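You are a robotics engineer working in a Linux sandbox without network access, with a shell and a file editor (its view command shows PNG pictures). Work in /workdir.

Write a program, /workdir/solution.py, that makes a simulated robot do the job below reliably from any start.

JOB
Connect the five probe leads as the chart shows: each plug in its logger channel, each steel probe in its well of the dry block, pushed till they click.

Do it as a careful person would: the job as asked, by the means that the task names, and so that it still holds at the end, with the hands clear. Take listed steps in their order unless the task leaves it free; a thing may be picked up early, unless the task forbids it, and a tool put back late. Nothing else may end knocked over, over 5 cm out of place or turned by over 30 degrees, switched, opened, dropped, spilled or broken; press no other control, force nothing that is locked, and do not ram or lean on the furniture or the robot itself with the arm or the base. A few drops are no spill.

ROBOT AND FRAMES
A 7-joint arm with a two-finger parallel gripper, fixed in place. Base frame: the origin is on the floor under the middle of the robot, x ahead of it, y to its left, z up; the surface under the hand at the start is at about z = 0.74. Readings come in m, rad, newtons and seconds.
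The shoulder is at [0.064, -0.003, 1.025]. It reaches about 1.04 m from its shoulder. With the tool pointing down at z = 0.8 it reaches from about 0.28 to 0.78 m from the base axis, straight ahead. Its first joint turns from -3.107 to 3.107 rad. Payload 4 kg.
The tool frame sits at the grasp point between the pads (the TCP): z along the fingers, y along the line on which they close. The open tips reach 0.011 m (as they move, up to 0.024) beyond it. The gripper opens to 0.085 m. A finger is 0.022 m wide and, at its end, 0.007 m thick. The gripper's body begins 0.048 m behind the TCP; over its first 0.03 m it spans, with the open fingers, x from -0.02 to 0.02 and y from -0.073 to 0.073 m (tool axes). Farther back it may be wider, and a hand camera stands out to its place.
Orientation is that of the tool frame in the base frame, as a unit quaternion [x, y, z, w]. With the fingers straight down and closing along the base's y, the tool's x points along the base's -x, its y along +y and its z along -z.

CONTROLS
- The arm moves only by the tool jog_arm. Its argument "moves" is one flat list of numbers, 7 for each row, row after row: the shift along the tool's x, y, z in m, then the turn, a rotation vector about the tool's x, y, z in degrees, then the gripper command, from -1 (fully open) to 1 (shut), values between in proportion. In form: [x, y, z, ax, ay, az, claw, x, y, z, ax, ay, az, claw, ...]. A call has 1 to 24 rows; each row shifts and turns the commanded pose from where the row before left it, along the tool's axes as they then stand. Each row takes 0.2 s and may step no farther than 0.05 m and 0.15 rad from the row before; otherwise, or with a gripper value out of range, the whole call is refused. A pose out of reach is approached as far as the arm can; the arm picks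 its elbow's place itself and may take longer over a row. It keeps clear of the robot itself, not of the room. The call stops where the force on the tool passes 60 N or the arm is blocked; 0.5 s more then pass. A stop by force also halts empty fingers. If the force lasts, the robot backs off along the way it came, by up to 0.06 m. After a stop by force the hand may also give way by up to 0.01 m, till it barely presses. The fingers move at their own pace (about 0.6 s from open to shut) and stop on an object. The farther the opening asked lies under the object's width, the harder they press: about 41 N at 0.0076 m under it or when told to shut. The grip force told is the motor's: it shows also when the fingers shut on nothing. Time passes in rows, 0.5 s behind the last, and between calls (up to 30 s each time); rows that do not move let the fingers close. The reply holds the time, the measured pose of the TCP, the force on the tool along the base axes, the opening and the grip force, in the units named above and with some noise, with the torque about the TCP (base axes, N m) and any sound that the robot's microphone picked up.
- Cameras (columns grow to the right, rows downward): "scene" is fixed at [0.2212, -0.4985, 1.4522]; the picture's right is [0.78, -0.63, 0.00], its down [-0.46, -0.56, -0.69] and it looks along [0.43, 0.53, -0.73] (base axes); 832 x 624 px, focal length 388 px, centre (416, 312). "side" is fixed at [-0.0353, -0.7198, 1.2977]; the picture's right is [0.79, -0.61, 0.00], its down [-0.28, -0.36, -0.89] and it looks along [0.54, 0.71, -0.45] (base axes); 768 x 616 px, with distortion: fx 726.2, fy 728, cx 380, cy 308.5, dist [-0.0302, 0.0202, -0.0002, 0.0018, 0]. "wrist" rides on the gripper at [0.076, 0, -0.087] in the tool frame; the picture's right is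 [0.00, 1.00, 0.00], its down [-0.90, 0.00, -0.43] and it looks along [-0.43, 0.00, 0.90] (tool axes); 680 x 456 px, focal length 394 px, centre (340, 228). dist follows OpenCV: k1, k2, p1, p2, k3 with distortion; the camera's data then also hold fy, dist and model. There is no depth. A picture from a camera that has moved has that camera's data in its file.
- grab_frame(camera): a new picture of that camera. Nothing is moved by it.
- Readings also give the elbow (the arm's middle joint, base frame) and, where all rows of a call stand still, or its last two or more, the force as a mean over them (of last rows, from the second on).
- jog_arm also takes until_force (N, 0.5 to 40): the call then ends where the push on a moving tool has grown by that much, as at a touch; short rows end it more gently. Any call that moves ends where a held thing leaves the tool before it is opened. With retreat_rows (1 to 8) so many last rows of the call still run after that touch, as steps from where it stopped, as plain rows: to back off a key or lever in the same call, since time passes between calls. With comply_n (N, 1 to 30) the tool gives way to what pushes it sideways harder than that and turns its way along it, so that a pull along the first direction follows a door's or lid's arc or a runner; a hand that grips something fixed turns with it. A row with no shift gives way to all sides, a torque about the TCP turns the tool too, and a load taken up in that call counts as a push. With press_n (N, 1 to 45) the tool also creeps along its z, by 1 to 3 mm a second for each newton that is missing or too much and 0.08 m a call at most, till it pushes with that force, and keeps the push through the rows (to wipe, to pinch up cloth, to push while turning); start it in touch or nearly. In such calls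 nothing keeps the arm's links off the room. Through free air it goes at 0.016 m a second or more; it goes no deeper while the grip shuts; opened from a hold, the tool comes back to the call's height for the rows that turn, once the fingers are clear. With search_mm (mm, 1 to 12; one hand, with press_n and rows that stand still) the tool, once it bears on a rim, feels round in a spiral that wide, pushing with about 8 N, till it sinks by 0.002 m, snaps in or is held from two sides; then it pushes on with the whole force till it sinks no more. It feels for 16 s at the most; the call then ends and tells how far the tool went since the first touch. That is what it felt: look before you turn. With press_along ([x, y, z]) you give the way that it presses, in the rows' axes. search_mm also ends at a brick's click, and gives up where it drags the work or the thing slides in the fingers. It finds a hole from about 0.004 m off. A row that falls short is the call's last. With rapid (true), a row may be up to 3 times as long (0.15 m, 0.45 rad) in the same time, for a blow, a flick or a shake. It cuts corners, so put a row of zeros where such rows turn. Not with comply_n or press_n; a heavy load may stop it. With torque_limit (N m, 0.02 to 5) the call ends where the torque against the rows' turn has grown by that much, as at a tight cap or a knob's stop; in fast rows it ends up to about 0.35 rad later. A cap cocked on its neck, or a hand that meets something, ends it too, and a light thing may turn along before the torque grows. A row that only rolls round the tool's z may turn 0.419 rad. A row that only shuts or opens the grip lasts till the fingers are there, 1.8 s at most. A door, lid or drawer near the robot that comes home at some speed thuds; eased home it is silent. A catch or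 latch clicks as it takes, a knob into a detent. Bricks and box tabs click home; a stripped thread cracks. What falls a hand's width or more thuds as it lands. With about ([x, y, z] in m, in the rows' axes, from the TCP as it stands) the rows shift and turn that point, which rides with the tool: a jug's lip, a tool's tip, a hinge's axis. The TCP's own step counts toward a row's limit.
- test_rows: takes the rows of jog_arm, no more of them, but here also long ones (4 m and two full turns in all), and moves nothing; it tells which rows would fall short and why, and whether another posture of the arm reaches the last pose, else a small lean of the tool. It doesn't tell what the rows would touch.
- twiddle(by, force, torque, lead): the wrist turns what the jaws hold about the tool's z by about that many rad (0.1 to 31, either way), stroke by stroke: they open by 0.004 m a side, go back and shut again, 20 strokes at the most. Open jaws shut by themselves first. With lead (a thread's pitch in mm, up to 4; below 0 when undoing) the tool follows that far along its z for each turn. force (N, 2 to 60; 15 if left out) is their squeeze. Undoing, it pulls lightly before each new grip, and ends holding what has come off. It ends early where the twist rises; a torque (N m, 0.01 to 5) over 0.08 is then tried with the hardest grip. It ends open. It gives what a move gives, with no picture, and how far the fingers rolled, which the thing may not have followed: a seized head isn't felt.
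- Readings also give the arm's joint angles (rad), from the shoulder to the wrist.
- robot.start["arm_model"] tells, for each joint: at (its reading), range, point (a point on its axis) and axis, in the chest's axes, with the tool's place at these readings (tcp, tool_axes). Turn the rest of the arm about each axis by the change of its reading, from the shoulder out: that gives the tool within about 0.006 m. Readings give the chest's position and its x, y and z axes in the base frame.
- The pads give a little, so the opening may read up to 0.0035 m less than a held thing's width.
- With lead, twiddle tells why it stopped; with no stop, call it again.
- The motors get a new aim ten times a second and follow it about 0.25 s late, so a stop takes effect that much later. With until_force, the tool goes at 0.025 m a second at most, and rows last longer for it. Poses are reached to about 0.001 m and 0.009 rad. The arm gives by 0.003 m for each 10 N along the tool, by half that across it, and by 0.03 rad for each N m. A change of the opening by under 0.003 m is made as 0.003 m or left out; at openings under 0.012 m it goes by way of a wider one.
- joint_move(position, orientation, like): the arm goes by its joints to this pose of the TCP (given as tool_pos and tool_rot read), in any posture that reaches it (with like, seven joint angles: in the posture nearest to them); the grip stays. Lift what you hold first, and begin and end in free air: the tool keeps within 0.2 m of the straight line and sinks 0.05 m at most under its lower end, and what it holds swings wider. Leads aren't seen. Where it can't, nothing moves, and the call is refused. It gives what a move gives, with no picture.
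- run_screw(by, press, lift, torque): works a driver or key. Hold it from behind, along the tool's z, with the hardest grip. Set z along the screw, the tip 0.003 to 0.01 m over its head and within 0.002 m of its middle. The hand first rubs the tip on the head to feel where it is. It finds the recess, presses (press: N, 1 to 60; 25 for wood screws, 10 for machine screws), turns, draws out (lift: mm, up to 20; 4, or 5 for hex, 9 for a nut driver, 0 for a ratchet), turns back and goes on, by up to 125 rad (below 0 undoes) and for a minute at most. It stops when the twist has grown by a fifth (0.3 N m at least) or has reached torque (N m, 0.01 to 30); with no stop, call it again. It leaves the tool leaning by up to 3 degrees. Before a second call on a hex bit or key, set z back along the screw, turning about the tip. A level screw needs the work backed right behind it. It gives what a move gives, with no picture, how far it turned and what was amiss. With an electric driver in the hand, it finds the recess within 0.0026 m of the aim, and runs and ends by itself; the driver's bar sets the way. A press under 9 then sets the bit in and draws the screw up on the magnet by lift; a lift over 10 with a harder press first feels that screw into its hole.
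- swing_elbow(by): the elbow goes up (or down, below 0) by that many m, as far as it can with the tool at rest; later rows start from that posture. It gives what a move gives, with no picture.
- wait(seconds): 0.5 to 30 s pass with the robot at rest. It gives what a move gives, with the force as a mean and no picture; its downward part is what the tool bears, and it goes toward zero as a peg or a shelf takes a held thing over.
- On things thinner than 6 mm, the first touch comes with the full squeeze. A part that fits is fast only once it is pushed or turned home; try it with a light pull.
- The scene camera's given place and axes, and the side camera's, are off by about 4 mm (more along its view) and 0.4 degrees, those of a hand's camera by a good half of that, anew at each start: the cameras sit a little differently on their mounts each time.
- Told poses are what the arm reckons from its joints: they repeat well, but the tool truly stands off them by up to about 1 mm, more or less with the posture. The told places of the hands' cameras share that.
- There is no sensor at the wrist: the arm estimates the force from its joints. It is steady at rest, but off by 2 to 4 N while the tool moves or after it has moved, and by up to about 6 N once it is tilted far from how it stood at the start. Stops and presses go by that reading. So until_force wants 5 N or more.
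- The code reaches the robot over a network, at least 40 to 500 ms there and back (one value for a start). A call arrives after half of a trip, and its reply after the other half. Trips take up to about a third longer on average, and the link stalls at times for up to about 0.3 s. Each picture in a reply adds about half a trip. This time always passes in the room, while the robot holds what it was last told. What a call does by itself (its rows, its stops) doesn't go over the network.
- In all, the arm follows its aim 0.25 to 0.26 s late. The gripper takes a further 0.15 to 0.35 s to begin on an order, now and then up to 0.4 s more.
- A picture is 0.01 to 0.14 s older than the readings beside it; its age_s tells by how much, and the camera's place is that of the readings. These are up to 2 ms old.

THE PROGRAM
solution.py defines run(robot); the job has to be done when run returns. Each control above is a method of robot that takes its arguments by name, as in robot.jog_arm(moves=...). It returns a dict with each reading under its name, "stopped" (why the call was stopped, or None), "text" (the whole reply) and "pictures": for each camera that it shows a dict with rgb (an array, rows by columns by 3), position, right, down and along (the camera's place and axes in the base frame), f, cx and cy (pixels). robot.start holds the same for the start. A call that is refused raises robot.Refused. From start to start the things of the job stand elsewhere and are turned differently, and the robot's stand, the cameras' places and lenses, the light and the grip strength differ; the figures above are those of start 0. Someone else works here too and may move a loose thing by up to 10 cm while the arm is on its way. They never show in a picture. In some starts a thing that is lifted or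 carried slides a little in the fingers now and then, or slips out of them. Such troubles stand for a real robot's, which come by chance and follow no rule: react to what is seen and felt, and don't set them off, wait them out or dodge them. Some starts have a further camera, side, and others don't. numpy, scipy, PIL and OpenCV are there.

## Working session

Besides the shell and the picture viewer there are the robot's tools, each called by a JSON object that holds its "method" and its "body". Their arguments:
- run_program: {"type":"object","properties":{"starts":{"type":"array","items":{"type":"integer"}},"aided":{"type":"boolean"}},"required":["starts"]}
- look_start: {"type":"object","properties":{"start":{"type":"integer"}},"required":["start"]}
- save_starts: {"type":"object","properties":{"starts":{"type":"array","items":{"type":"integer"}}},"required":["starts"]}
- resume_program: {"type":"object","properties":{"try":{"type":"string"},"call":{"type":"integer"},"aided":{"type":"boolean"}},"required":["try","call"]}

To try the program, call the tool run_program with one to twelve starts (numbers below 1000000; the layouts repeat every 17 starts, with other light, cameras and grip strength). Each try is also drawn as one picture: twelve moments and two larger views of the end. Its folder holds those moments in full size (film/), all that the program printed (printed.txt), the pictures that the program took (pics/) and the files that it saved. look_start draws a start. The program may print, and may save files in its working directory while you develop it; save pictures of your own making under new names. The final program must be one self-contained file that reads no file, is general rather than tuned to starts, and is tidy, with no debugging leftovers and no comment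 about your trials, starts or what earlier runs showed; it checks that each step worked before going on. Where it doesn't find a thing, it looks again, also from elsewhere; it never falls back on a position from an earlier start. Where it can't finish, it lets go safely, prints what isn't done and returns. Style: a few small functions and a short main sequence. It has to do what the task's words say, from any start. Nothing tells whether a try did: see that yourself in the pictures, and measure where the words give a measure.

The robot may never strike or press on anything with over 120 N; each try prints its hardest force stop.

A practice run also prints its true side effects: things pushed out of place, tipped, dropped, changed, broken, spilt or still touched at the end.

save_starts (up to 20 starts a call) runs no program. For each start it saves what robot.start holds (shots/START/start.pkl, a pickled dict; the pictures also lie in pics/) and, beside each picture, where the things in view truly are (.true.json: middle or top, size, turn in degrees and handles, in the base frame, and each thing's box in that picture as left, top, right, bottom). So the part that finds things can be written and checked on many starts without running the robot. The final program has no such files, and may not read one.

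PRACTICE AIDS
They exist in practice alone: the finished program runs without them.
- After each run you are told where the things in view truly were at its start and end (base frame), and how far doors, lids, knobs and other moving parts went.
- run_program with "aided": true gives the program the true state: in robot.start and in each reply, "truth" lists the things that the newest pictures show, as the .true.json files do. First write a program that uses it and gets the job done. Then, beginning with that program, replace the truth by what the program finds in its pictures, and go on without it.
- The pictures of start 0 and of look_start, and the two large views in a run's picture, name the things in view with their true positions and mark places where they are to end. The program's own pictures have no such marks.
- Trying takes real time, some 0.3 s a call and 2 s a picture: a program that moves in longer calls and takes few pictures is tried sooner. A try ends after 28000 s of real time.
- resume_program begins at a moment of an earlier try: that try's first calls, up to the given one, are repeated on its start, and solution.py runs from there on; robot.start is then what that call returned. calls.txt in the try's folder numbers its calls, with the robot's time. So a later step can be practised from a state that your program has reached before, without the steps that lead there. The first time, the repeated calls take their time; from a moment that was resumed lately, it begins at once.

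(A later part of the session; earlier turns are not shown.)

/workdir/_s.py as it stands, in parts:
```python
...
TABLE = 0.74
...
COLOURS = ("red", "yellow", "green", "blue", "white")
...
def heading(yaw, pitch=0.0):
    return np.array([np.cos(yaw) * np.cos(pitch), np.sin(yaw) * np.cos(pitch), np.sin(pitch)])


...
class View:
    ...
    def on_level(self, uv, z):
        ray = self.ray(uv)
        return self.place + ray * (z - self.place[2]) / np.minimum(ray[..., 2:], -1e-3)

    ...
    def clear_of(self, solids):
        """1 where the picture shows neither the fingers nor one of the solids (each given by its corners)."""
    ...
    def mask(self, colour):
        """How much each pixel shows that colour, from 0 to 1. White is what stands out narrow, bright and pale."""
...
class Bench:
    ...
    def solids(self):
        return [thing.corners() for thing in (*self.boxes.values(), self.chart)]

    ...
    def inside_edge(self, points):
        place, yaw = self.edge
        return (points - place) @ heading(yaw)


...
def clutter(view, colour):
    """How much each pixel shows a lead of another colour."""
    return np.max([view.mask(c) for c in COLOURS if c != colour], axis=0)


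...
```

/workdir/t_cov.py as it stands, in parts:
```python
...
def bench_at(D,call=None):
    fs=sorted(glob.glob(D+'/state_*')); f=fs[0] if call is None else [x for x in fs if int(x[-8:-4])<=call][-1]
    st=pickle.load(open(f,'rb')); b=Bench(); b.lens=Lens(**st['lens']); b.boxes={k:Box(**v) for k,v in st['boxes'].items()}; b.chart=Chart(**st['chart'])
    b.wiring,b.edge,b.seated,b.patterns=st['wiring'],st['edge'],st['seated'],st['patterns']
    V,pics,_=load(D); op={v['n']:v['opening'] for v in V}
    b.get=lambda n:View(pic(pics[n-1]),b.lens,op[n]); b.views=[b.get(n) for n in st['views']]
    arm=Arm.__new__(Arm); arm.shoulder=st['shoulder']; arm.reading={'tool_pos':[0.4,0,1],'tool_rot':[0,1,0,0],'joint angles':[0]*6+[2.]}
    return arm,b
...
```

```bash
cd /workdir && cat src/i_carry.py src/j_seat.py src/k_main.py dbg.py build.py
```

```text
# ---------------------------------------------------------------- carrying

def free_spots(arm, bench, colour):
    """Places on the table in front of the boxes, and for each how bad it is for an end of that lead to lie there."""
    def taken_up(view):
        return np.maximum(clutter(view, colour), 0.3 * (1 - view.table_likeness()) * (1 - view.mask(colour)))

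    points = grid(bench.at(0, -0.05), left_of(bench.facing), heading(bench.facing), 0.56, 0.2, 0.002)
    others = blur(np.nan_to_num(top_view(bench, bench.views, taken_up, points), nan=0.1), 14)[::5, ::5]
    points = points[::5, ::5]
    radius = flat_distance(points, arm.shoulder)
    behind = np.max([(points - box.middle) @ heading(box.yaw) for box in bench.boxes.values()], axis=0)
    too_far = [0.08 - bench.inside_edge(points), 0.1 - bench.clearance(points + 0.05 * UP), (behind + 0.02) / 4,
               (radius - 0.58) / 2, (0.3 - radius) / 2, np.abs((points - bench.at(0, 0)) @ left_of(bench.facing)) - 0.44]
    return points.reshape(-1, 3), (25 * others + 40 * np.maximum(too_far, 0).sum(axis=0)).ravel()


def landing_spot(arm, bench, hold, free_end):
    """Where to lay the free end: clear of other things, and well within the cable's length of the socket."""
    points, cost = free_spots(arm, bench, hold.colour)
    span = flat_distance(points, bench.socket(hold.colour, hold.kind))
    return points[np.argmin(cost + 60 * np.maximum(span - 0.32, 0) + 10 * np.maximum(0.22 - span, 0)
                            + flat_distance(points, free_end))]


def aiming_pose(arm, bench, hold):
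    """Above and in front of the socket, from where the camera sees it beside the held end's cable."""
    box, index = bench.boxes[hold.kind], bench.wiring[hold.colour, hold.kind]
    socket = box.socket(index + (0.5 if index < 2 else -0.5))
    tip = socket + (PIN_LENGTH[hold.kind] - 0.04) * heading(box.yaw) + 0.115 * UP
    return arm.wound(hold.pose_for(tip, box.yaw, GRIP_TILT))


def carry_hanging(arm, bench, hold, free_end, spot):
    """Lifts the whole lead off the table, and lays its free end down at the spot on the way to the socket."""
    def over(point, yaw):
        yaw = np.clip(yaw, arm.azimuth(point) - 2 * np.pi + 0.5, arm.azimuth(point) - 0.5)
        return Pose(at_height(point + HANG_OFFSET * heading(yaw), HANG_HEIGHT), yaw, hold.tilt)

    goal = aiming_pose(arm, bench, hold)
    arm.fly(arm.pose.shifted(0.15 * UP), over(free_end, arm.pose.yaw), step=0.03)
    check_held(arm)
    arm.fly(over(spot, goal.yaw), step=0.015, swing=True)
    check_held(arm)
    arm.fly(over(spot, goal.yaw).shifted(-0.15 * UP), step=0.015)
    check_held(arm)
    arm.fly(goal, step=0.025)


def carry_tethered(arm, anchor, goal):
    """Goes to the goal in an arch over the lead's other end, which keeps the cable slack and off the other leads."""
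    def raised(pose):
        rise = np.sqrt(max(0.3 ** 2 - flat_distance(pose.place, anchor) ** 2, 0))
        return pose.at_height(max(anchor[2] + min(rise, 0.22), goal.place[2]))

    arm.fly(*map(raised, [arm.pose, *arm.between(arm.pose, goal, 0.025)]), goal, step=0.03)


def set_down(arm, bench, grasp, other_end):
    """Lays the held end at a free place, pointing away from the lead's other end; returns that place."""
    points, cost = free_spots(arm, bench, grasp.end.colour)
    span = flat_distance(points, other_end)
    spot = points[np.argmin(cost + flat_distance(points, arm.pose.place) + 60 * np.maximum(span - 0.34, 0)
                            + 20 * np.maximum(0.15 - span, 0))]
    yaw = yaw_of(spot - other_end) + grasp.pose.yaw - grasp.end.yaw
    goal = arm.wound(replace(grasp.pose, place=at_height(spot, grasp.pose.place[2] + 0.002), yaw=yaw))
    carry_tethered(arm, other_end, goal.shifted(0.14 * UP))
    check_held(arm)
    arm.go(goal, step=0.01, until_force=8)
    arm.open_to(GRIP_OPENING)
    return spot
# ---------------------------------------------------------------- pushing an end home

def aim(arm, bench, hold):
    """The socket's place as the camera sees it from the aiming pose."""
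    box, index = bench.boxes[hold.kind], bench.wiring[hold.colour, hold.kind]
    filled = [bench.wiring[key] for key in bench.seated if key[1] == hold.kind]
    start, views = arm.pose, []
    for side in (0, 0.01, -0.01):
        if side:
            arm.fly(start.shifted(side * left_of(box.yaw) - 0.015 * heading(box.yaw)))
        views.append(arm.view(bench.lens))
        seen = [sighting for sighting in sightings(views, box, 0.004) if sighting[1] not in filled]
        if len(seen) > 1 or index in [number for _, number, _ in seen]:
            return box.socket(index) + np.median([view.on_level(pixel, SOCKET_Z) - box.socket(number)
                                                  for view, number, pixel in seen], axis=0)
    raise Mishap(f"the socket for the {hold.colour} {hold.kind} does not show where it was")


def line_up(arm, bench, hold, socket):
    """From in front of the socket: the tool's pose at which the end, as it now lies in the fingers, will be home."""
    box, view = bench.boxes[hold.kind], arm.view(bench.lens)
    hold, way = measure_hold(view, hold), heading(box.yaw)
    pixel = find_hole(view, socket, box.yaw, 0.0025)
    if pixel is not None:
        socket = view.place + view.ray(pixel) * ((socket - view.place) @ way) / (view.ray(pixel) @ way)
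    for tilt in hold.tilt + np.arange(0, 0.061, 0.01):
        home = hold.pose_for(socket + PIN_LENGTH[hold.kind] * way, nearest_turn(box.yaw, arm.pose.yaw), tilt)
        if tilt < 0.55 and box.distance(home.from_tool(hand_points(GRIP_OPENING))).min() > 0.0005:
            return home
    raise Mishap(f"the {hold.colour} {hold.kind} has slid too far in the fingers")


def depth_short(arm, home):
    return (home.place - arm.pose.place) @ heading(home.yaw)


def enter(arm, home, length):
    """Brings the pin gently into the socket; False if its tip meets the rim."""
    way, inside = heading(home.yaw), min(length / 2, 0.011)
    arm.settle(home.shifted(-(length + 0.005) * way))
    return arm.go(home.shifted((inside - length) * way), step=0.002, until_force=6) or length - depth_short(arm, home) > inside - 0.003


def push_home(arm, home):
    """Pushes on, at last in short steps, till the catch is heard; then lets the push off."""
    def step(length):
        return [*(length * way @ arm.pose.axes), 0, 0, 0]

    way, snaps = heading(home.yaw), arm.snaps
    count = int(depth_short(arm, home) / 0.003)
    arm.jog([step(0.003)] * count)
    for _ in range(15):
        if arm.snaps > snaps or depth_short(arm, home) < -0.007 or -arm.force @ way > 50:
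            break
        arm.jog([step(0.003), step(0)])
    arm.jog([step(min(arm.force @ way, 0) / 2200)])
    if arm.snaps == snaps:
        raise Mishap("no click was heard")


def seat(arm, bench, hold):
    """From the aiming pose: pushes the held end into its socket and lets go."""
    check_held(arm)
    socket, yaw = aim(arm, bench, hold), nearest_turn(bench.boxes[hold.kind].yaw, arm.pose.yaw)
    ready = hold.pose_for(socket - 0.014 * heading(yaw), yaw, hold.tilt)
    arm.fly(ready.at_height(arm.pose.place[2]), ready.shifted(0.075 * UP))
    if not arm.go(ready, step=0.01, until_force=9):
        raise Mishap("something is in the way in front of the socket")
    for left, up in ((0, 0), (0, -2), (0, 2), (1.5, 0), (-1.5, 0), (0, -4), (0, 4)):
        check_held(arm)
        home = line_up(arm, bench, hold, socket).shifted((left * left_of(yaw) + up * UP) / 1000)
        if enter(arm, home, PIN_LENGTH[hold.kind]):
            break
        arm.go(home.shifted(-(PIN_LENGTH[hold.kind] + 0.005) * heading(yaw)), ready, step=0.005)
    else:
        raise Mishap("the pin did not find its socket")
    try:
        push_home(arm, home)
    except Mishap:
        arm.go(home.shifted(-(PIN_LENGTH[hold.kind] + 0.014) * heading(yaw)), step=0.004)
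        raise
    arm.open_to(GRIP_OPENING)
    arm.fly(arm.pose.shifted(-0.003 * heading(yaw)), arm.pose.shifted(0.1 * UP - 0.008 * heading(yaw)), step=0.025)


def seating_gap(bench, view, colour, kind):
    """How far the barrel stands off its socket; None if no barrel shows there."""
    yaw = bench.boxes[kind].yaw
    middle = bench.socket(colour, kind) - heading(yaw) * BARREL_LENGTH / 2
    end = fit_end(view, colour, middle, yaw)
    return end and (middle - end.middle) @ heading(yaw)
# ---------------------------------------------------------------- the job

def options(arm, bench, views, colour):
    """(cost, grasp, place of the lead's other end) for each loose end of the lead that the views show."""
    seated = [bench.socket(colour, kind) for kind in OTHER if (colour, kind) in bench.seated]
    ends = loose_ends(bench, colour, views)[:2 - len(seated)]
    lead_cost = -10 if seated else min(covering(bench, views, colour), 8) + 3 * (len(ends) < 2)
    found = []
    for end, other in zip(ends, seated or [e.middle for e in ends[::-1]]):
        grasp = plan_grasp(arm, bench, end)
        if grasp:
            way = flat_distance(end.middle, bench.socket(colour, kind_of(bench, end)))
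            found.append((lead_cost + grasp.cost + 30 * crowding(bench, views, end) + 3 * way, grasp, other))
    return found


def choose(arm, bench, laid, failures):
    """The grasp to make next and the place of that lead's other end. A lead that was just laid down comes first."""
    found = options(arm, bench, [look_at(arm, bench, laid[1], TABLE + 0.27)], laid[0]) if laid else []
    counts = {colour: sum((colour, kind) in bench.seated for kind in OTHER) for colour in COLOURS}
    begun = {colour for colour in COLOURS if counts[colour] == 1}
    for wider in (False, True):
        if found and (laid or begun <= {grasp.end.colour for _, grasp, _ in found}):
            break
        survey(arm, bench, wider)
        found, laid = [option for c in COLOURS if counts[c] < 2 for option in options(arm, bench, bench.views, c)], None
    if not found:
        raise Mishap("no further end could be found and taken")
    return min(found, key=lambda option: option[0] + 2 * failures[option[1].end.colour])[1:]


def connect(arm, bench, grasp, other_end):
    """Takes an end and seats it, or lays it where it can be taken better. Returns where a loose end was laid, if one was."""
    grasp, hold = pick_up(arm, bench, grasp)
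    if not grasp.direct:
        return hold.colour, set_down(arm, bench, grasp, other_end)
    first = (hold.colour, OTHER[hold.kind]) not in bench.seated
    try:
        if first:
            free_end, other_end = other_end, landing_spot(arm, bench, hold, other_end)
            carry_hanging(arm, bench, hold, free_end, other_end)
        else:
            carry_tethered(arm, other_end, aiming_pose(arm, bench, hold))
        seat(arm, bench, hold)
    except Mishap:
        if 0.003 < arm.opening < 0.02:
            set_down(arm, bench, grasp, other_end)
        raise
    bench.seated.add((hold.colour, hold.kind))
    seating_gap(bench, check_box(arm, bench, hold.kind), hold.colour, hold.kind)
    return (hold.colour, other_end) if first else None


def connect_all(arm, bench):
    failures, laid = dict.fromkeys(COLOURS, 0), None
    for _ in range(25):
        if len(bench.seated) == len(bench.wiring) or sum(failures.values()) > 4:
            return
        grasp, other_end = choose(arm, bench, laid, failures)
        try:
            laid = connect(arm, bench, grasp, other_end)
        except Mishap as mishap:
            print(f"Trying again: {mishap}.")
            failures[grasp.end.colour] += 1
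            laid = None
            arm.open_to(GRIP_OPENING)
            for kind in OTHER:
                check_box(arm, bench, kind)


def run(robot):
    arm, bench = Arm(robot), Bench()
    try:
        arm.take_stance()
        find_boxes(arm, bench)
        study_chart(arm, bench)
        connect_all(arm, bench)
    except (Mishap, robot.Refused) as mishap:
        print(f"Stopped: {mishap}.")
    arm.go(arm.pose.at_height(CLEAR_HEIGHT))
    left = [f"{colour} {kind}" for colour in COLOURS for kind in OTHER if (colour, kind) not in bench.seated]
    print(f"Not connected: {', '.join(left)}." if left else "All five leads are connected.")
np.set_printoptions(precision=4,suppress=True,linewidth=220)
import pickle,time as _time,traceback,base64
STD=('time','tool_pos','tool_rot','wrist_force','moment','opening','finger_force','joint angles','elbow',"joints allow a turn about the tool's z of",'chest position','chest axes','mean force')
LOG=open('log.txt','w'); G={'calls':0,'pics':0,'depth':0,'t':0,'truth':{},'verbose':None}; VIEWS=[]
def log(*a):
    print(f"{G['calls']:4d} {G['t']:6.1f} "+' '*G['depth']+' '.join(str(x) for x in a),file=LOG,flush=True)
class Spy:
    def __init__(s,r): s.r=r; s.start=r.start; s.Refused=r.Refused
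    def __getattr__(s,n):
        f=getattr(s.r,n)
        def g(**k):
            r=f(**k); G['calls']+=1; G['t']=r.get('time',G['t'])
            for t in r.get('truth') or []: G['truth'][t['name']]=t
            if n=='grab_frame': G['pics']+=1
            else:
                extra=[x[:150] for x in r['text'].split('\n') if x.split(':')[0] not in STD]
                if G['verbose'] is not None:
                    S=G['verbose']; A=np.array([heading(S.yaw),left_of(S.yaw),UP])
                    log('.',(A@(np.array(r['tool_pos'])-S.place)*1000).round(1),'F',(A@r['wrist_force']).round(1),'M',(A@r['moment']).round(2),'op',r['opening'],{a:b for a,b in k.items() if a not in('moves','press_along')},extra)
                elif extra: log('.',n,r['tool_pos'],r['wrist_force'],extra)
                q=r['joint angles']
                if abs(q[2])>0.8 and abs(q[2]-G.get('q3',0))>0.3: log('. SWIVEL',q,r['tool_pos'])
                G['q3']=q[2]
            return r
        return g
def short(x):
    if isinstance(x,Pose): return f"P({x.place} y{x.yaw:.2f} t{x.tilt:.2f} r{x.roll:.2f})"
    if isinstance(x,End): return f"E({x.colour} {x.middle[:2]} y{x.yaw:.2f} q{x.quality:.0f} pin{np.round(x.long_pin,3)})"
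    if isinstance(x,Grasp): return f"G({short(x.end)} {short(x.pose)} direct={x.direct} c{x.cost:.2f})"
    if isinstance(x,Hold): return f"H({x.colour} {x.kind} {x.front})"
    if isinstance(x,Box): return f"B({x.takes} {x.middle[:2]} {np.degrees(x.yaw):.2f})"
    if isinstance(x,(Arm,Bench,View)): return ''
    if isinstance(x,(list,tuple)): return '['+' '.join(short(y) for y in x)+']'
    if isinstance(x,np.ndarray) and x.size>12: return 'arr'
    if isinstance(x,float): return f'{x:.4f}'
    return str(x)
def wrap(name,before=None,after=None,quiet=False):
    if name not in globals(): return
    f=globals()[name]
    def g(*a,**k):
        if not quiet: log(name,short(a)[:260])
        G['depth']+=1
        try:
            if before: before(*a,**k)
            r=f(*a,**k)
            if after: after(r,*a,**k)
        except Mishap as m:
            log('!!',name,m); raise
        finally:
            G['depth']-=1
            if name in('enter','push_home'): G['verbose']=None
        if r is not None and short(r).strip('[] '): log(name,'->',short(r)[:400])
        return r
    globals()[name]=g
_view=Arm.view
def view(self,lens):
    v=_view(self,lens); v.n=G['pics']; log('view',G['pics'],short(self.pose),'q3,7',self.reading['joint angles'][2],self.reading['joint angles'][6])
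    VIEWS.append(dict(n=G['pics'],call=G['calls'],opening=self.opening,stack=[f.name for f in traceback.extract_stack() if f.name not in('g','view')][-4:],truth=dict(G['truth'])))
    pickle.dump(VIEWS,open('views.pkl','wb')); return v
Arm.view=view
def scene(arm,tag):
    if SCENES: arm.robot.grab_frame(camera='scene'); log('scene',G['pics'],tag)
def dump(arm,bench):
    st=dict(lens=bench.lens.__dict__,boxes={k:b.__dict__ for k,b in bench.boxes.items()},chart=bench.chart and bench.chart.__dict__,wiring=bench.wiring,edge=bench.edge,seated=bench.seated,patterns=bench.patterns,shoulder=arm.shoulder,claw=arm.claw,views=[v.n for v in bench.views])
    pickle.dump(st,open(f"state_{G['calls']:04d}.pkl",'wb'))
def true_end(name):
    t=G['truth'].get(name)
    if t:
        y=np.radians(t['yaw']-90); return np.array(t['centre'])+heading(y)*(0.015 if 'plug' in name else 0.0),y
def cmp_hold(arm,hold):
    t=true_end(f'{hold.colour} {hold.kind}')
    if t: P=arm.pose; log('TRUE front-est (tool mm)',(((t[0]-P.place)@P.axes-hold.front)*1000).round(1),'dyaw',np.degrees(nearest_turn(t[1]-P.yaw,0)).round(1))
def set_verbose(arm,home,*a): G['verbose']=home
def before_enter(arm,home,*a):
    arm.view(G['bench'].lens); cmp_hold(arm,G['hold']); G['verbose']=home
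def after_pick(hold,arm,bench,*a):
    G['hold']=hold; G['bench']=bench; arm.view(bench.lens); cmp_hold(arm,hold)
SCENES=True
for n in('find_box','study_chart','survey','look_closely','carry_hanging','carry_tethered','set_down','aim','check_box'): wrap(n)
for n in('follow_box','read_chart','find_front_edge','loose_ends','landing_spot','find_socket_row'): wrap(n,quiet=True)
wrap('find_boxes',after=lambda r,arm,bench:log(short(list(bench.boxes.values())),bench.lens))
wrap('seating_gap',after=lambda r,b,v,c,k:(print(c,k,'gap',r and round(r*1000,1),'t',G['t'],'call',G['calls']),log('gap',r)))
wrap('choose',before=lambda arm,bench,*a:dump(arm,bench))
wrap('pick_up',after=after_pick)
wrap('seat',before=lambda arm,*a:scene(arm,'seat'))
wrap('enter',before=before_enter); wrap('push_home',before=set_verbose)
wrap('connect')
_run=run
def run(robot):
    t0=_time.time()
    try: _run(Spy(robot))
    except Exception: log(traceback.format_exc()); print(traceback.format_exc()[-600:])
    print('calls',G['calls'],'pics',G['pics'],'t',G['t'],'real',round(_time.time()-t0),'cpu',round(_time.process_time()))
import glob,sys
def source(): return '\n\n\n'.join(open(f).read().strip('\n') for f in sorted(glob.glob('/workdir/src/*.py')))+'\n'
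if __name__=='__main__':
    s=source()
    for f in sys.argv[1:]: s+='\n\n'+open(f).read()
    open('/workdir/solution.py','w').write(s)
```

```bash
cd /workdir && cat src/c_boxes.py src/d_ends.py src/e_chart.py
```

```text
# ---------------------------------------------------------------- the logger and the dry block

@dataclass
class Box:
    """The logger (takes plugs) or the dry block (takes probes): its middle socket and the way that pins go in."""
    takes: str
    middle: np.ndarray
    yaw: float

    def socket(self, index):
        return self.middle + np.multiply.outer(2 - np.asarray(index), left_of(self.yaw)) * SOCKET_PITCH

    def moved(self, change):
        return Box(self.takes, self.middle + [change[0], change[1], 0], self.yaw + change[2])

    def corners(self, margin=0.0):
        return np.array([at_height(self.middle + heading(self.yaw) * a + left_of(self.yaw) * b, z)
                         for a in (-margin, BOX_DEPTH + margin)
                         for b in (-BOX_WIDTH / 2 - margin, BOX_WIDTH / 2 + margin)
                         for z in (TABLE, TABLE + BOX_HEIGHT[self.takes] + margin)])

    def distance(self, points):
        offset = points - self.middle
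        gaps = np.stack([np.abs(offset @ heading(self.yaw) - BOX_DEPTH / 2) - BOX_DEPTH / 2,
                         np.abs(offset @ left_of(self.yaw)) - BOX_WIDTH / 2,
                         points[..., 2] - TABLE - BOX_HEIGHT[self.takes]], axis=-1)
        return np.linalg.norm(np.maximum(gaps, 0), axis=-1) + np.minimum(gaps.max(axis=-1), 0)


def find_teal_patch(views):
    """Roughly where the dry block stands, or None."""
    points = grid(np.array([0.3, 0.1, TABLE + 0.07]), heading(0), left_of(0), 0.6, 0.8, 0.005)
    teal = blur(sum(v.warp(v.mask("teal"), points) for v in views), 8) * (flat_distance(points, 0) < 0.85)
    return points.reshape(-1, 3)[teal.argmax()] if teal.max() > 0.2 else None


def teal_share(view, box):
    face = grid(box.middle + 0.035 * UP, left_of(box.yaw), UP, 0.09, 0.015, 0.003)
    return view.warp(view.mask("teal"), face).mean()


def hole_map(view, points, step):
    """How much each point of a level grid looks like a dark spot with a plain, lighter ring round it."""
    image = blur(view.warp(view.grey, points), 0.0008 / step)
    turns = np.arange(12) * np.pi / 6
    shifts = np.round(0.0058 / step * np.c_[np.cos(turns), np.sin(turns)]).astype(int)
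    ring = np.array([np.roll(image, s, axis=(0, 1)) for s in shifts])
    low, high = ring.min(axis=0), ring.max(axis=0)
    return np.clip((low - image - 0.3 * (high - low)) / (low + 10), 0, 0.2)


def find_socket_row(views, takes, near, radius):
    """The box whose five sockets show best within radius of near, or None."""
    step = 0.001
    points = grid(at_height(near, SOCKET_Z), heading(0), left_of(0), radius + 0.1, radius + 0.1, step)
    spots = [blur(cv2.dilate(hole_map(v, points, step), np.ones((5, 5))), 1.2) for v in views]
    spots = np.max(spots, axis=0) + np.mean(spots, axis=0)
    allowed = flat_distance(points, near) < radius
    best, found = 0.3, None
    for yaw in yaw_of(near) + np.radians(np.arange(-60, 60)):
        shifts = np.round(np.outer(np.arange(-2, 3), left_of(yaw)[1::-1]) * SOCKET_PITCH / step).astype(int)
        votes = sum(np.sqrt(np.roll(spots, s, axis=(0, 1)) * 0.1) for s in shifts) * allowed
        if votes.max() > best:
            best, found = votes.max(), Box(takes, points.reshape(-1, 3)[votes.argmax()], yaw)
    return found


def find_hole(view, place, yaw, reach):
    """The pixel of the empty socket that lies within reach of place, or None."""
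    step, rim = 0.00025, 0.0055
    points = grid(place, left_of(yaw), UP, rim + reach, rim + reach, step)
    if not view.contains(view.project(points)).all():
        return None
    radii = np.linalg.norm(grid(np.zeros(3), heading(0), UP, rim, rim, step), axis=2)
    disc = blur(np.float32(radii > SOCKET_RADIUS), 0.7 / view.pixels_per_metre(place) / step)
    match = cv2.matchTemplate(blur(view.warp(view.grey, points), 1), disc, cv2.TM_CCOEFF_NORMED)
    row, column = np.unravel_index(match.argmax(), match.shape)
    if match.max() < 0.75 or not (0 < row < len(match) - 1 and 0 < column < len(match) - 1):
        return None
    near = match[row - 1:row + 2, column - 1:column + 2]
    peak = [index + (a - c) / (2 * (a - 2 * b + c)) for index, (a, b, c) in ((column, near[1]), (row, near[:, 1]))]
    across, up = (np.array(peak) - (len(match) - 1) / 2) * step
    return view.project(place + across * left_of(yaw) + up * UP)


def sightings(views, box, reach):
    """(view, socket number, pixel) for each empty socket that a view shows from in front."""
    found = []
    for view in views:
        for index in range(5):
            if unit(box.socket(index) - view.place) @ heading(box.yaw) > 0.35:
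                pixel = find_hole(view, box.socket(index), box.yaw, reach)
                if pixel is not None:
                    found.append((view, index, pixel))
    return found


def adjust(boxes, seen, lens):
    """The boxes' poses and the camera's seat that explain the sightings (one list a box) best."""
    def unpack(x):
        return [box.moved(x[6 + 3 * i:9 + 3 * i]) for i, box in enumerate(boxes)], replace(lens, mount=x[:6])

    def misses(x):
        trial_boxes, trial_lens = unpack(x)
        pixels = [view.use(trial_lens).project(box.socket(index)) - pixel
                  for box, found in zip(trial_boxes, seen) for view, index, pixel in found]
        return np.concatenate(pixels + [x[:3] / 0.003, x[3:6] / 0.003])

    return unpack(least_squares(misses, np.r_[lens.mount, np.zeros(3 * len(boxes))], loss="soft_l1", x_scale=0.001).x)


def top_pattern(view, box, margin=0.0):
    """The fine print and edges of a box's top as the view shows them, at a pixel a millimetre."""
    middle = at_height(box.middle + heading(box.yaw) * 0.04, TABLE + BOX_HEIGHT[box.takes])
    points = grid(middle, left_of(box.yaw), heading(box.yaw), 0.098 + margin, 0.038 + margin, 0.001)
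    grey, clear = view.warp(view.grey, points), cv2.erode(view.warp(view.clear_of([]), points), np.ones((9, 9)))
    detail = blur(grey, 1) - blur(grey, 3)
    return detail / np.sqrt(blur(detail ** 2, 6) + 9) * clear


def follow_box(view, box, pattern):
    """Where the box with that pattern on its top now stands, or None."""
    def best_shift(turn):
        turned = box.moved([0, 0, turn])
        match = cv2.matchTemplate(top_pattern(view, turned, 0.13), pattern, cv2.TM_CCORR)
        along, across = (np.array(np.unravel_index(match.argmax(), match.shape)) - 130) * 0.001
        return match.max(), [*(along * heading(turned.yaw) + across * left_of(turned.yaw))[:2], turn]

    def likeness(change):
        seen = top_pattern(view, box.moved(change))
        return np.sum(seen * pattern) / np.sqrt(np.sum(seen ** 2) * np.sum(pattern ** 2) + 1)

    start = np.zeros(3) if likeness(np.zeros(3)) > 0.8 else max(map(best_shift, np.arange(-0.6, 0.6, 0.025)))[1]
    change, score = climb(likeness, start, [0.001, 0.001, 0.01])
    return box.moved(change) if score > 0.5 else None
# ---------------------------------------------------------------- the ends of the leads

@dataclass
class End:
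    """A plug or probe: the middle of its barrel, the way that its pin points, and how much a long pin showed."""
    colour: str
    middle: np.ndarray
    yaw: float
    quality: float = 0.0
    long_pin: tuple = ()

    def distance(self, points):
        """From the barrel's axis, as seen from above."""
        along = np.clip((points - self.middle) @ heading(self.yaw), -BARREL_LENGTH / 2, BARREL_LENGTH / 2)
        return flat_distance(points - np.multiply.outer(along, heading(self.yaw)), self.middle)


def outline(view, middle, axis):
    """Points on a barrel's outline as the view sees it, and the way outward at each."""
    ray = unit(middle - view.place)
    side, forward = unit(np.cross(axis, ray)), unit(axis - (axis @ ray) * ray)
    bulge = np.cross(side, axis) * -np.sign(axis @ ray)
    points = [middle + along * axis + sign * BARREL_RADIUS * side
              for sign in (1, -1) for along in np.linspace(-0.011, 0.011, 5)]
    for sign, offsets in ((1, (-0.6, -0.2, 0.2, 0.6)), (-1, (-0.85, -0.75, 0.75, 0.85))):
        points += [middle + sign * (BARREL_LENGTH / 2 * axis + 0.0055 * (u * side + np.sqrt(1 - u * u) * bulge))
                   for u in offsets]
    return np.array(points), np.repeat([side, -side, forward, -forward], [5, 5, 4, 4], axis=0)


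def outline_contrast(view, mask, middle, axis):
    points, outward = outline(view, middle, axis)
    inside, outside = (sample(mask, view.project(points + gap * outward)) for gap in (-0.002, 0.002))
    return np.mean(inside - outside)


def boot_darkness(view, colour, middle, yaw):
    points = grid(middle - heading(yaw) * (BARREL_LENGTH / 2 + 0.006), left_of(yaw), heading(yaw), 0.008, 0.002, 0.002)
    grey, coloured = (view.warp(image, points).mean(axis=0) for image in (view.grey, view.mask(colour)))
    return (1 - grey[3:6].mean() / (grey[[0, -1]].mean() + 1)) * (1 - coloured[3:6].mean())


def cable_contrast(view, colour, middle, yaw):
    """How well a thin line of that colour shows just behind the boot."""
    behind = middle - heading(yaw) * (BARREL_LENGTH / 2 + BOOT_LENGTH + 0.007)
    across = view.warp(view.mask(colour), grid(behind, left_of(yaw), heading(yaw), 0.007, 0.004, 0.001)).mean(axis=0)
    return across[4:11].max() - across[[0, -1]].min()


def long_pin_contrast(view, clear, middle, yaw):
    """How much a stripe stands out where only a probe's pin reaches: one value, or none if that is not in view."""
    points = grid(middle + heading(yaw) * (BARREL_LENGTH / 2 + 0.026), left_of(yaw), heading(yaw), 0.007, 0.01, 0.001)
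    if not view.warp(clear, points).all():
        return ()
    across = np.median(view.warp(view.grey, points), axis=0)
    coloured = max(np.median(view.warp(view.mask(c), points), axis=0).max() for c in COLOURS[:4])
    stripe = np.std(across - np.linspace(across[0], across[-1], len(across))) / (across.mean() + 10)
    return (stripe,) if coloured < 0.3 else ()


def fit_end(view, colour, middle, yaw):
    """The end that lies about there, at that height, or None."""
    scale = view.pixels_per_metre(middle)
    mask = blur(view.mask(colour), 0.001 * scale)
    (x, y, yaw), contrast = climb(lambda p: outline_contrast(view, mask, at_height(p, middle[2]), heading(p[2])),
                                  [middle[0], middle[1], yaw], [0.002, 0.002, 0.1])
    middle = np.array([x, y, middle[2]])
    darkness, cable = boot_darkness(view, colour, middle, yaw), cable_contrast(view, colour, middle, yaw)
    if contrast < np.interp(scale, [800, 1600], [0.42, 0.55]) or darkness < 0.08 or darkness + cable < 0.5:
        return None
    return End(colour, middle, yaw, contrast * min(darkness + cable, 1) * scale)


def find_ends(view, colour, clear, z=TABLE + BARREL_RADIUS):
    """The ends of that colour which lie with their middles at height z, in the clear part of the picture."""
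    thickness = cv2.distanceTransform(np.uint8(view.mask(colour) > 0.4) * clear, cv2.DIST_L2, 5)
    pixels = np.argwhere(thickness > 2)[:, ::-1]
    seeds = view.on_level(pixels, z)
    radii = thickness[thickness > 2] / view.pixels_per_metre(seeds)
    patches = cv2.connectedComponents(np.uint8(thickness > 2))[1][thickness > 2]
    fitting = (radii > 0.0038) & ~np.isin(patches, patches[radii > 0.016])
    fitting &= np.linalg.norm(seeds - view.place, axis=1) < 0.72
    seeds = seeds[fitting][np.argsort(np.abs(radii[fitting] - BARREL_RADIUS))]
    mask, found = blur(view.mask(colour), 1.5), []
    for _ in range(12):
        if not len(seeds):
            break
        middle = seeds[flat_distance(seeds, seeds[0]) < 0.011].mean(axis=0)
        seeds = seeds[flat_distance(seeds, seeds[0]) > 0.011]
        contrast, yaw = max((outline_contrast(view, mask, middle, heading(y)), y) for y in np.arange(12) * np.pi / 12)
        fits = [fit_end(view, colour, middle, yaw + turn) for turn in (0, np.pi) if contrast > 0.2]
        end = max(filter(None, fits), key=lambda fit: fit.quality, default=None)
        if end and all(flat_distance(end.middle, other.middle) > 0.011 for other in found):
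            seeds = seeds[end.distance(seeds) > BARREL_RADIUS]
            if view.warp(clear, grid(end.middle, left_of(end.yaw), heading(end.yaw), 0.005, 0.02, 0.005)).all():
                found.append(replace(end, long_pin=long_pin_contrast(view, clear, end.middle, end.yaw)))
    return found
# ---------------------------------------------------------------- the chart

@dataclass
class Chart:
    """The leaning board: the middle of its lower edge, and the way that its reader faces."""
    foot: np.ndarray
    yaw: float

    def at(self, right, up):
        return self.foot - right * left_of(self.yaw) + up * heading(self.yaw, CHART_SLOPE)

    def corners(self):
        return np.array([self.at(side * CHART_WIDTH / 2, up) for side in (-1, 1) for up in (0, CHART_HEIGHT)])

    def distance(self, points):
        """From the board and the space under it, where its stand is."""
        offset = points - self.foot
        return np.max([offset @ heading(self.yaw, CHART_SLOPE + np.pi / 2), -offset @ heading(self.yaw),
                       np.abs(offset @ left_of(self.yaw)) - CHART_WIDTH / 2,
                       points[..., 2] - self.at(0, CHART_HEIGHT)[2]], axis=0)


def find_bar(view, colour):
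    """The row of that colour's bar and the chart that it lies on, or None. The bar's length tells its distance."""
    filled = cv2.morphologyEx(np.uint8(view.mask(colour) > 0.5), cv2.MORPH_CLOSE, np.ones((5, 5)))
    for contour in cv2.findContours(filled, cv2.RETR_EXTERNAL, cv2.CHAIN_APPROX_SIMPLE)[0]:
        middle, (length, width), angle = cv2.minAreaRect(contour)
        if length < width:
            length, width, angle = width, length, angle + 90
        ends = middle + np.outer([-0.5, 0.5], heading(np.radians(angle))[:2]) * (length + 0.5)
        if length < 80 or not 5 < length / (width + 1) < 14 or not view.contains(ends, 5).all():
            continue
        rays = view.ray(ends) / -view.ray(ends)[:, 2:]
        ends = view.place + rays * BAR_LENGTH / np.linalg.norm(rays[1] - rays[0])
        ups = CHART_ROWS - (ends[0, 2] - TABLE - CHART_FOOT) / np.sin(CHART_SLOPE)
        row = np.abs(ups).argmin()
        if abs(ups[row]) < 0.012 and cv2.contourArea(contour) > 0.6 * length * width:
            yaw = yaw_of(ends[1] - ends[0]) + np.pi / 2
            yaw += np.pi * (heading(yaw) @ (ends[0] - view.place) < 0)
            foot = ends.mean(axis=0) - CHART_ROWS[row] * heading(yaw, CHART_SLOPE)
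            return row, Chart(at_height(foot, TABLE + CHART_FOOT), yaw)
    return None


def glyph(character):
    """The character in narrow bold print, at two pixels a millimetre."""
    canvas = np.zeros((200, 200), np.uint8)
    cv2.putText(canvas, character, (40, 150), cv2.FONT_HERSHEY_SIMPLEX, 5, 1, 1)
    x, y, width, height = cv2.boundingRect(canvas)
    strokes = cv2.resize(np.float32(canvas[y:y + height, x:x + width]), (round(16 * width / 70), 38), interpolation=cv2.INTER_AREA)
    margin = 36 - strokes.shape[1]
    strokes = np.pad(np.float32(strokes > 0), ((7, 7), (margin // 2, margin - margin // 2)))
    return blur(cv2.dilate(strokes, cv2.getStructuringElement(cv2.MORPH_ELLIPSE, (7, 7))), 1.5)


def read_column(view, chart, right, characters):
    """For each row, which of the characters stands in that column; None if that is in doubt."""
    scores = []
    for up in CHART_ROWS:
        points = grid(chart.at(right, up), -left_of(chart.yaw), -heading(chart.yaw, CHART_SLOPE), 0.017, 0.017, 0.0005)
        if not view.warp(view.clear_of([]), points[12:-12, 12:-12]).all():
            return None
        ink = -view.warp(view.grey, points)
        scores.append([cv2.matchTemplate(ink, glyph(c), cv2.TM_CCOEFF_NORMED).max() for c in characters])
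    ranked = sorted((np.array(scores)[range(5), order].sum(), order) for order in permutations(range(5)))
    return ranked[-1][1] if ranked[-1][0] > max(2.5, ranked[-2][0] + 0.04) else None


def read_chart(view):
    """The chart and the socket number for each (colour, "plug" or "probe"), or None."""
    bars = [find_bar(view, colour) for colour in COLOURS[:4]]
    if None in bars or len({row for row, _ in bars}) < 4:
        return None
    rows, charts = zip(*bars)
    rows += tuple(set(range(5)) - set(rows))
    chart = Chart(np.mean([c.foot for c in charts], axis=0), yaw_of(sum(heading(c.yaw) for c in charts)))
    columns = {"plug": read_column(view, chart, -CHART_COLUMN, "12345"),
               "probe": read_column(view, chart, CHART_COLUMN, "ABCDE")}
    if None in columns.values():
        return None
    return chart, {(colour, kind): columns[kind][row] for colour, row in zip(COLOURS, rows) for kind in columns}
```

```bash
cd /workdir && cat t_cov.py t_hold.py lg.sh last.sh pm.py S.py; ls runs; ls runs/* | head -40
```

```text
from pv import *
from t_hold import load
import sys,time
def bench_at(D,call=None):
    fs=sorted(glob.glob(D+'/state_*')); f=fs[0] if call is None else [x for x in fs if int(x[-8:-4])<=call][-1]
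    st=pickle.load(open(f,'rb')); b=Bench(); b.lens=Lens(**st['lens']); b.boxes={k:Box(**v) for k,v in st['boxes'].items()}; b.chart=Chart(**st['chart'])
    b.wiring,b.edge,b.seated,b.patterns=st['wiring'],st['edge'],st['seated'],st['patterns']
    V,pics,_=load(D); op={v['n']:v['opening'] for v in V}
    b.get=lambda n:View(pic(pics[n-1]),b.lens,op[n]); b.views=[b.get(n) for n in st['views']]
    arm=Arm.__new__(Arm); arm.shoulder=st['shoulder']; arm.reading={'tool_pos':[0.4,0,1],'tool_rot':[0,1,0,0],'joint angles':[0]*6+[2.]}
    return arm,b
if __name__=='__main__':
    for call in (37,188):
        arm,b=bench_at('runs/016_start4',call); t=time.time()
        print({c:covering(b,b.views,c) for c in COLOURS},time.time()-t)
        for c in COLOURS: print([(round(x[0],2),x[1].end.colour,kind_of(b,x[1].end)) for x in options(arm,b,b.views,c)])
        print(time.time()-t)
        for c in COLOURS:
            print(c,[landing_spot(arm,b,Hold(c,k,0,0),b.socket(c,k)) for k in OTHER])
from pv import *
import sys,re
def load(D):
    V=pickle.load(open(D+'/views.pkl','rb')); fs=sorted(f for f in glob.glob(D+'/pics/*.png') if '/000_' not in f)
    st=pickle.load(open(sorted(glob.glob(D+'/state_*'))[0],'rb')); return V,fs,Lens(**st['lens'])
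def samples(D,only=None):
    V,fs,lens=load(D)
    for v in V:
        if not 0.012<v['opening']<0.017: continue
        if only and only not in ' '.join(v['stack']): continue
        w=View(pic(fs[v['n']-1]),lens,v['opening']); P=Pose.of(w.tool_place,w.tool_axes,0)
        c=[(np.linalg.norm(np.array(t['centre'])-P.from_tool(np.array([-0.01,0,0.02]))),k,t) for k,t in v['truth'].items() if 'plug' in k or k.endswith('probe')]
        if not c or min(c,key=lambda x:x[0])[0]>0.025: continue
        _,k,t=min(c,key=lambda x:x[0]); pitch=np.radians(t['tilt']-90)
        front=np.array(t['centre'])+heading(P.yaw,pitch)*(0.015 if 'plug' in k else 0)
        yield v,w,P,k.split(),Hold(*k.split(),(front-P.place)@P.axes*[1,0,1],P.tilt-pitch)
if __name__=='__main__':
  R=[]
  for D in sys.argv[1:]:
    for v,w,P,k,T in samples(D):
        H=measure_hold(w,Hold(*k,np.array([-0.0198,0,0.0223]),0.14)); L=PIN_LENGTH[k[1]]
        res=w.rows-w.project(w.from_tool(T.point(*np.array(RIMS).T)))[:,1]
        e=Pose(np.zeros(3),0,0.14).axes@(H.point(L,0)-T.point(L,0))*1000
        so='enter' in ' '.join(v['stack'])
        R.append([so,*res,e[0],e[2],np.degrees(T.tilt-H.tilt)])
        print(v['n'],k,'SO' if so else '  ','true pitch %.0f'%np.degrees(0.14-T.tilt),'row res',res.round(1),'tip err x,z',e[[0,2]].round(1),'pitch err %.1f'%R[-1][-1])
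  R=np.array(R); print(np.median(R,axis=0),np.median(np.abs(R-np.median(R,axis=0)),axis=0)*1.48)
# lg.sh run from to : compact log
awk -v a=${2:-0} -v b=${3:-99999} '$1>=a && $1<=b' $1/log.txt | grep -v -E "loose_ends|survey \[|choose \[|connect \[|pick_up \[|look_closely \[|seat \[|aim \[|check_box \[|seating_gap|push_home \[|follow_box" | sed -E 's/ +/ /g; s/stopped in row ([0-9]+): the force on the tool changed.*/UNTIL row \1/' | cut -c1-${W:-170}
ls -d /workdir/runs/*_start* | sort -V | tail -n ${1:-1}
import sys,glob,cv2
from mont import mont
# pm.py run cols scale n1 n2 ... : montage of the n-th grabbed pictures
D=sys.argv[1]; fs=sorted(f for f in glob.glob(D+'/pics/*.png') if not f.split('/')[-1].startswith('000_'))
ims=[]
for n in sys.argv[4:]:
    im=cv2.imread(fs[int(n)-1]); 
    if im.shape[0]!=456: im=cv2.resize(im,None,fx=456/im.shape[0],fy=456/im.shape[0],interpolation=cv2.INTER_AREA)
    cv2.putText(im,n,(5,25),0,0.8,(0,255,255),2); ims.append(im)
mont(ims,'v/a.png',int(sys.argv[2]),float(sys.argv[3]))
from build import source
open('/workdir/_s.py','w').write(source())
from _s import *
np.set_printoptions(precision=4,suppress=True,linewidth=200)
002_start0
003_start15
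004_start0
005_start0
006_start0
007_start0
008_start1
008_start2
008_start3
008_start4
008_start5
008_start6
009_start0
009_start10
009_start11
009_start12
009_start13
009_start14
009_start15
009_start16
009_start7
009_start8
009_start9
010_start4
011_start4
012_start4
013_start4
014_start4
015_start28
016_start4
runs/002_start0:
calls.txt
film
film.png
pics
printed.txt
solution.py

runs/003_start15:
pics

runs/004_start0:
calls.txt
film
film.png
pics
printed.txt
solution.py

runs/005_start0:
calls.txt
film
film.png
pics
printed.txt
solution.py

runs/006_start0:
calls.txt
film
film.png
pics
printed.txt
solution.py

runs/007_start0:
calls.txt
film
film.png
pics
```

```bash
cd /workdir && cat > t_cov2.py <<'E'
from t_cov import *
def cov(bench,views,colour,gaps,thr):
    shifts = [np.int32(np.round(gap * heading(turn)[:2])) for turn in np.arange(8) * np.pi / 8 for gap in gaps]
    out=[]
    for view in views:
        own, other = view.mask(colour) * view.clear_of(bench.solids()), np.maximum(clutter(view, colour) - view.mask(colour), 0)
        between = np.max([np.minimum(np.roll(own, s, (0, 1)), np.roll(own, -s, (0, 1))) for s in shifts], axis=0)
        pts=view.on_level(np.argwhere(between * other > thr)[:, ::-1], TABLE)
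        out.append(int((bench.inside_edge(pts) > 0).sum()))
    return out
for call in (37,188):
    arm,b=bench_at('runs/016_start4',call)
    for gaps,thr in (((4,7),0.4),((4,7,10),0.4),((4,7,10),0.3),((4,7,10),0.2)):
        print(call,gaps,thr,{c:cov(b,b.views,c,gaps,thr) for c in COLOURS})
E
python3 t_cov2.py; cat pv.py
```

```text
37 (4, 7) 0.4 {'red': [0, 0, 1, 0, 0], 'yellow': [0, 0, 0, 0, 0], 'green': [0, 0, 0, 0, 0], 'blue': [0, 0, 2, 0, 0], 'white': [1, 1, 0, 0, 0]}
37 (4, 7, 10) 0.4 {'red': [0, 0, 1, 0, 0], 'yellow': [0, 0, 0, 0, 0], 'green': [0, 0, 0, 0, 0], 'blue': [0, 0, 2, 0, 0], 'white': [1, 1, 1, 0, 0]}
37 (4, 7, 10) 0.3 {'red': [0, 0, 1, 0, 0], 'yellow': [0, 0, 0, 0, 0], 'green': [0, 0, 0, 0, 0], 'blue': [0, 0, 2, 1, 0], 'white': [2, 3, 6, 0, 0]}
37 (4, 7, 10) 0.2 {'red': [0, 2, 3, 0, 0], 'yellow': [0, 0, 2, 0, 0], 'green': [0, 0, 0, 0, 0], 'blue': [0, 0, 2, 2, 0], 'white': [7, 5, 12, 0, 0]}
188 (4, 7) 0.4 {'red': [0, 0, 23, 15, 16], 'yellow': [0, 0, 26, 22, 0], 'green': [0, 0, 0, 0, 0], 'blue': [0, 0, 0, 0, 0], 'white': [0, 0, 0, 0, 0]}
188 (4, 7, 10) 0.4 {'red': [0, 0, 25, 15, 18], 'yellow': [0, 0, 90, 28, 0], 'green': [0, 0, 0, 0, 3], 'blue': [0, 0, 0, 0, 0], 'white': [0, 0, 0, 3, 0]}
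188 (4, 7, 10) 0.3 {'red': [0, 0, 29, 20, 20], 'yellow': [0, 0, 105, 31, 0], 'green': [0, 0, 0, 0, 4], 'blue': [0, 0, 0, 0, 0], 'white': [0, 0, 0, 3, 0]}
188 (4, 7, 10) 0.2 {'red': [0, 0, 36, 25, 24], 'yellow': [0, 0, 121, 33, 0], 'green': [0, 0, 1, 2, 7], 'blue': [0, 3, 1, 0, 0], 'white': [0, 0, 0, 4, 0]}
from S import *
import json,glob,pickle
def pic(f):
    j=json.load(open(f.replace('.png','.json'))); j={k:(np.array(v) if isinstance(v,list) else v) for k,v in j.items()}
    j['rgb']=cv2.imread(f)[...,::-1]; return j
def wrist(D): return sorted(glob.glob(D+'/pics/*wrist.png'))
def tri(obs):
    A=np.zeros((3,3));b=np.zeros(3)
    for v,uv in obs:
        r=unit(v.ray(uv)); M=np.eye(3)-np.outer(r,r); A+=M; b+=M@v.place
    return np.linalg.solve(A,b)
```

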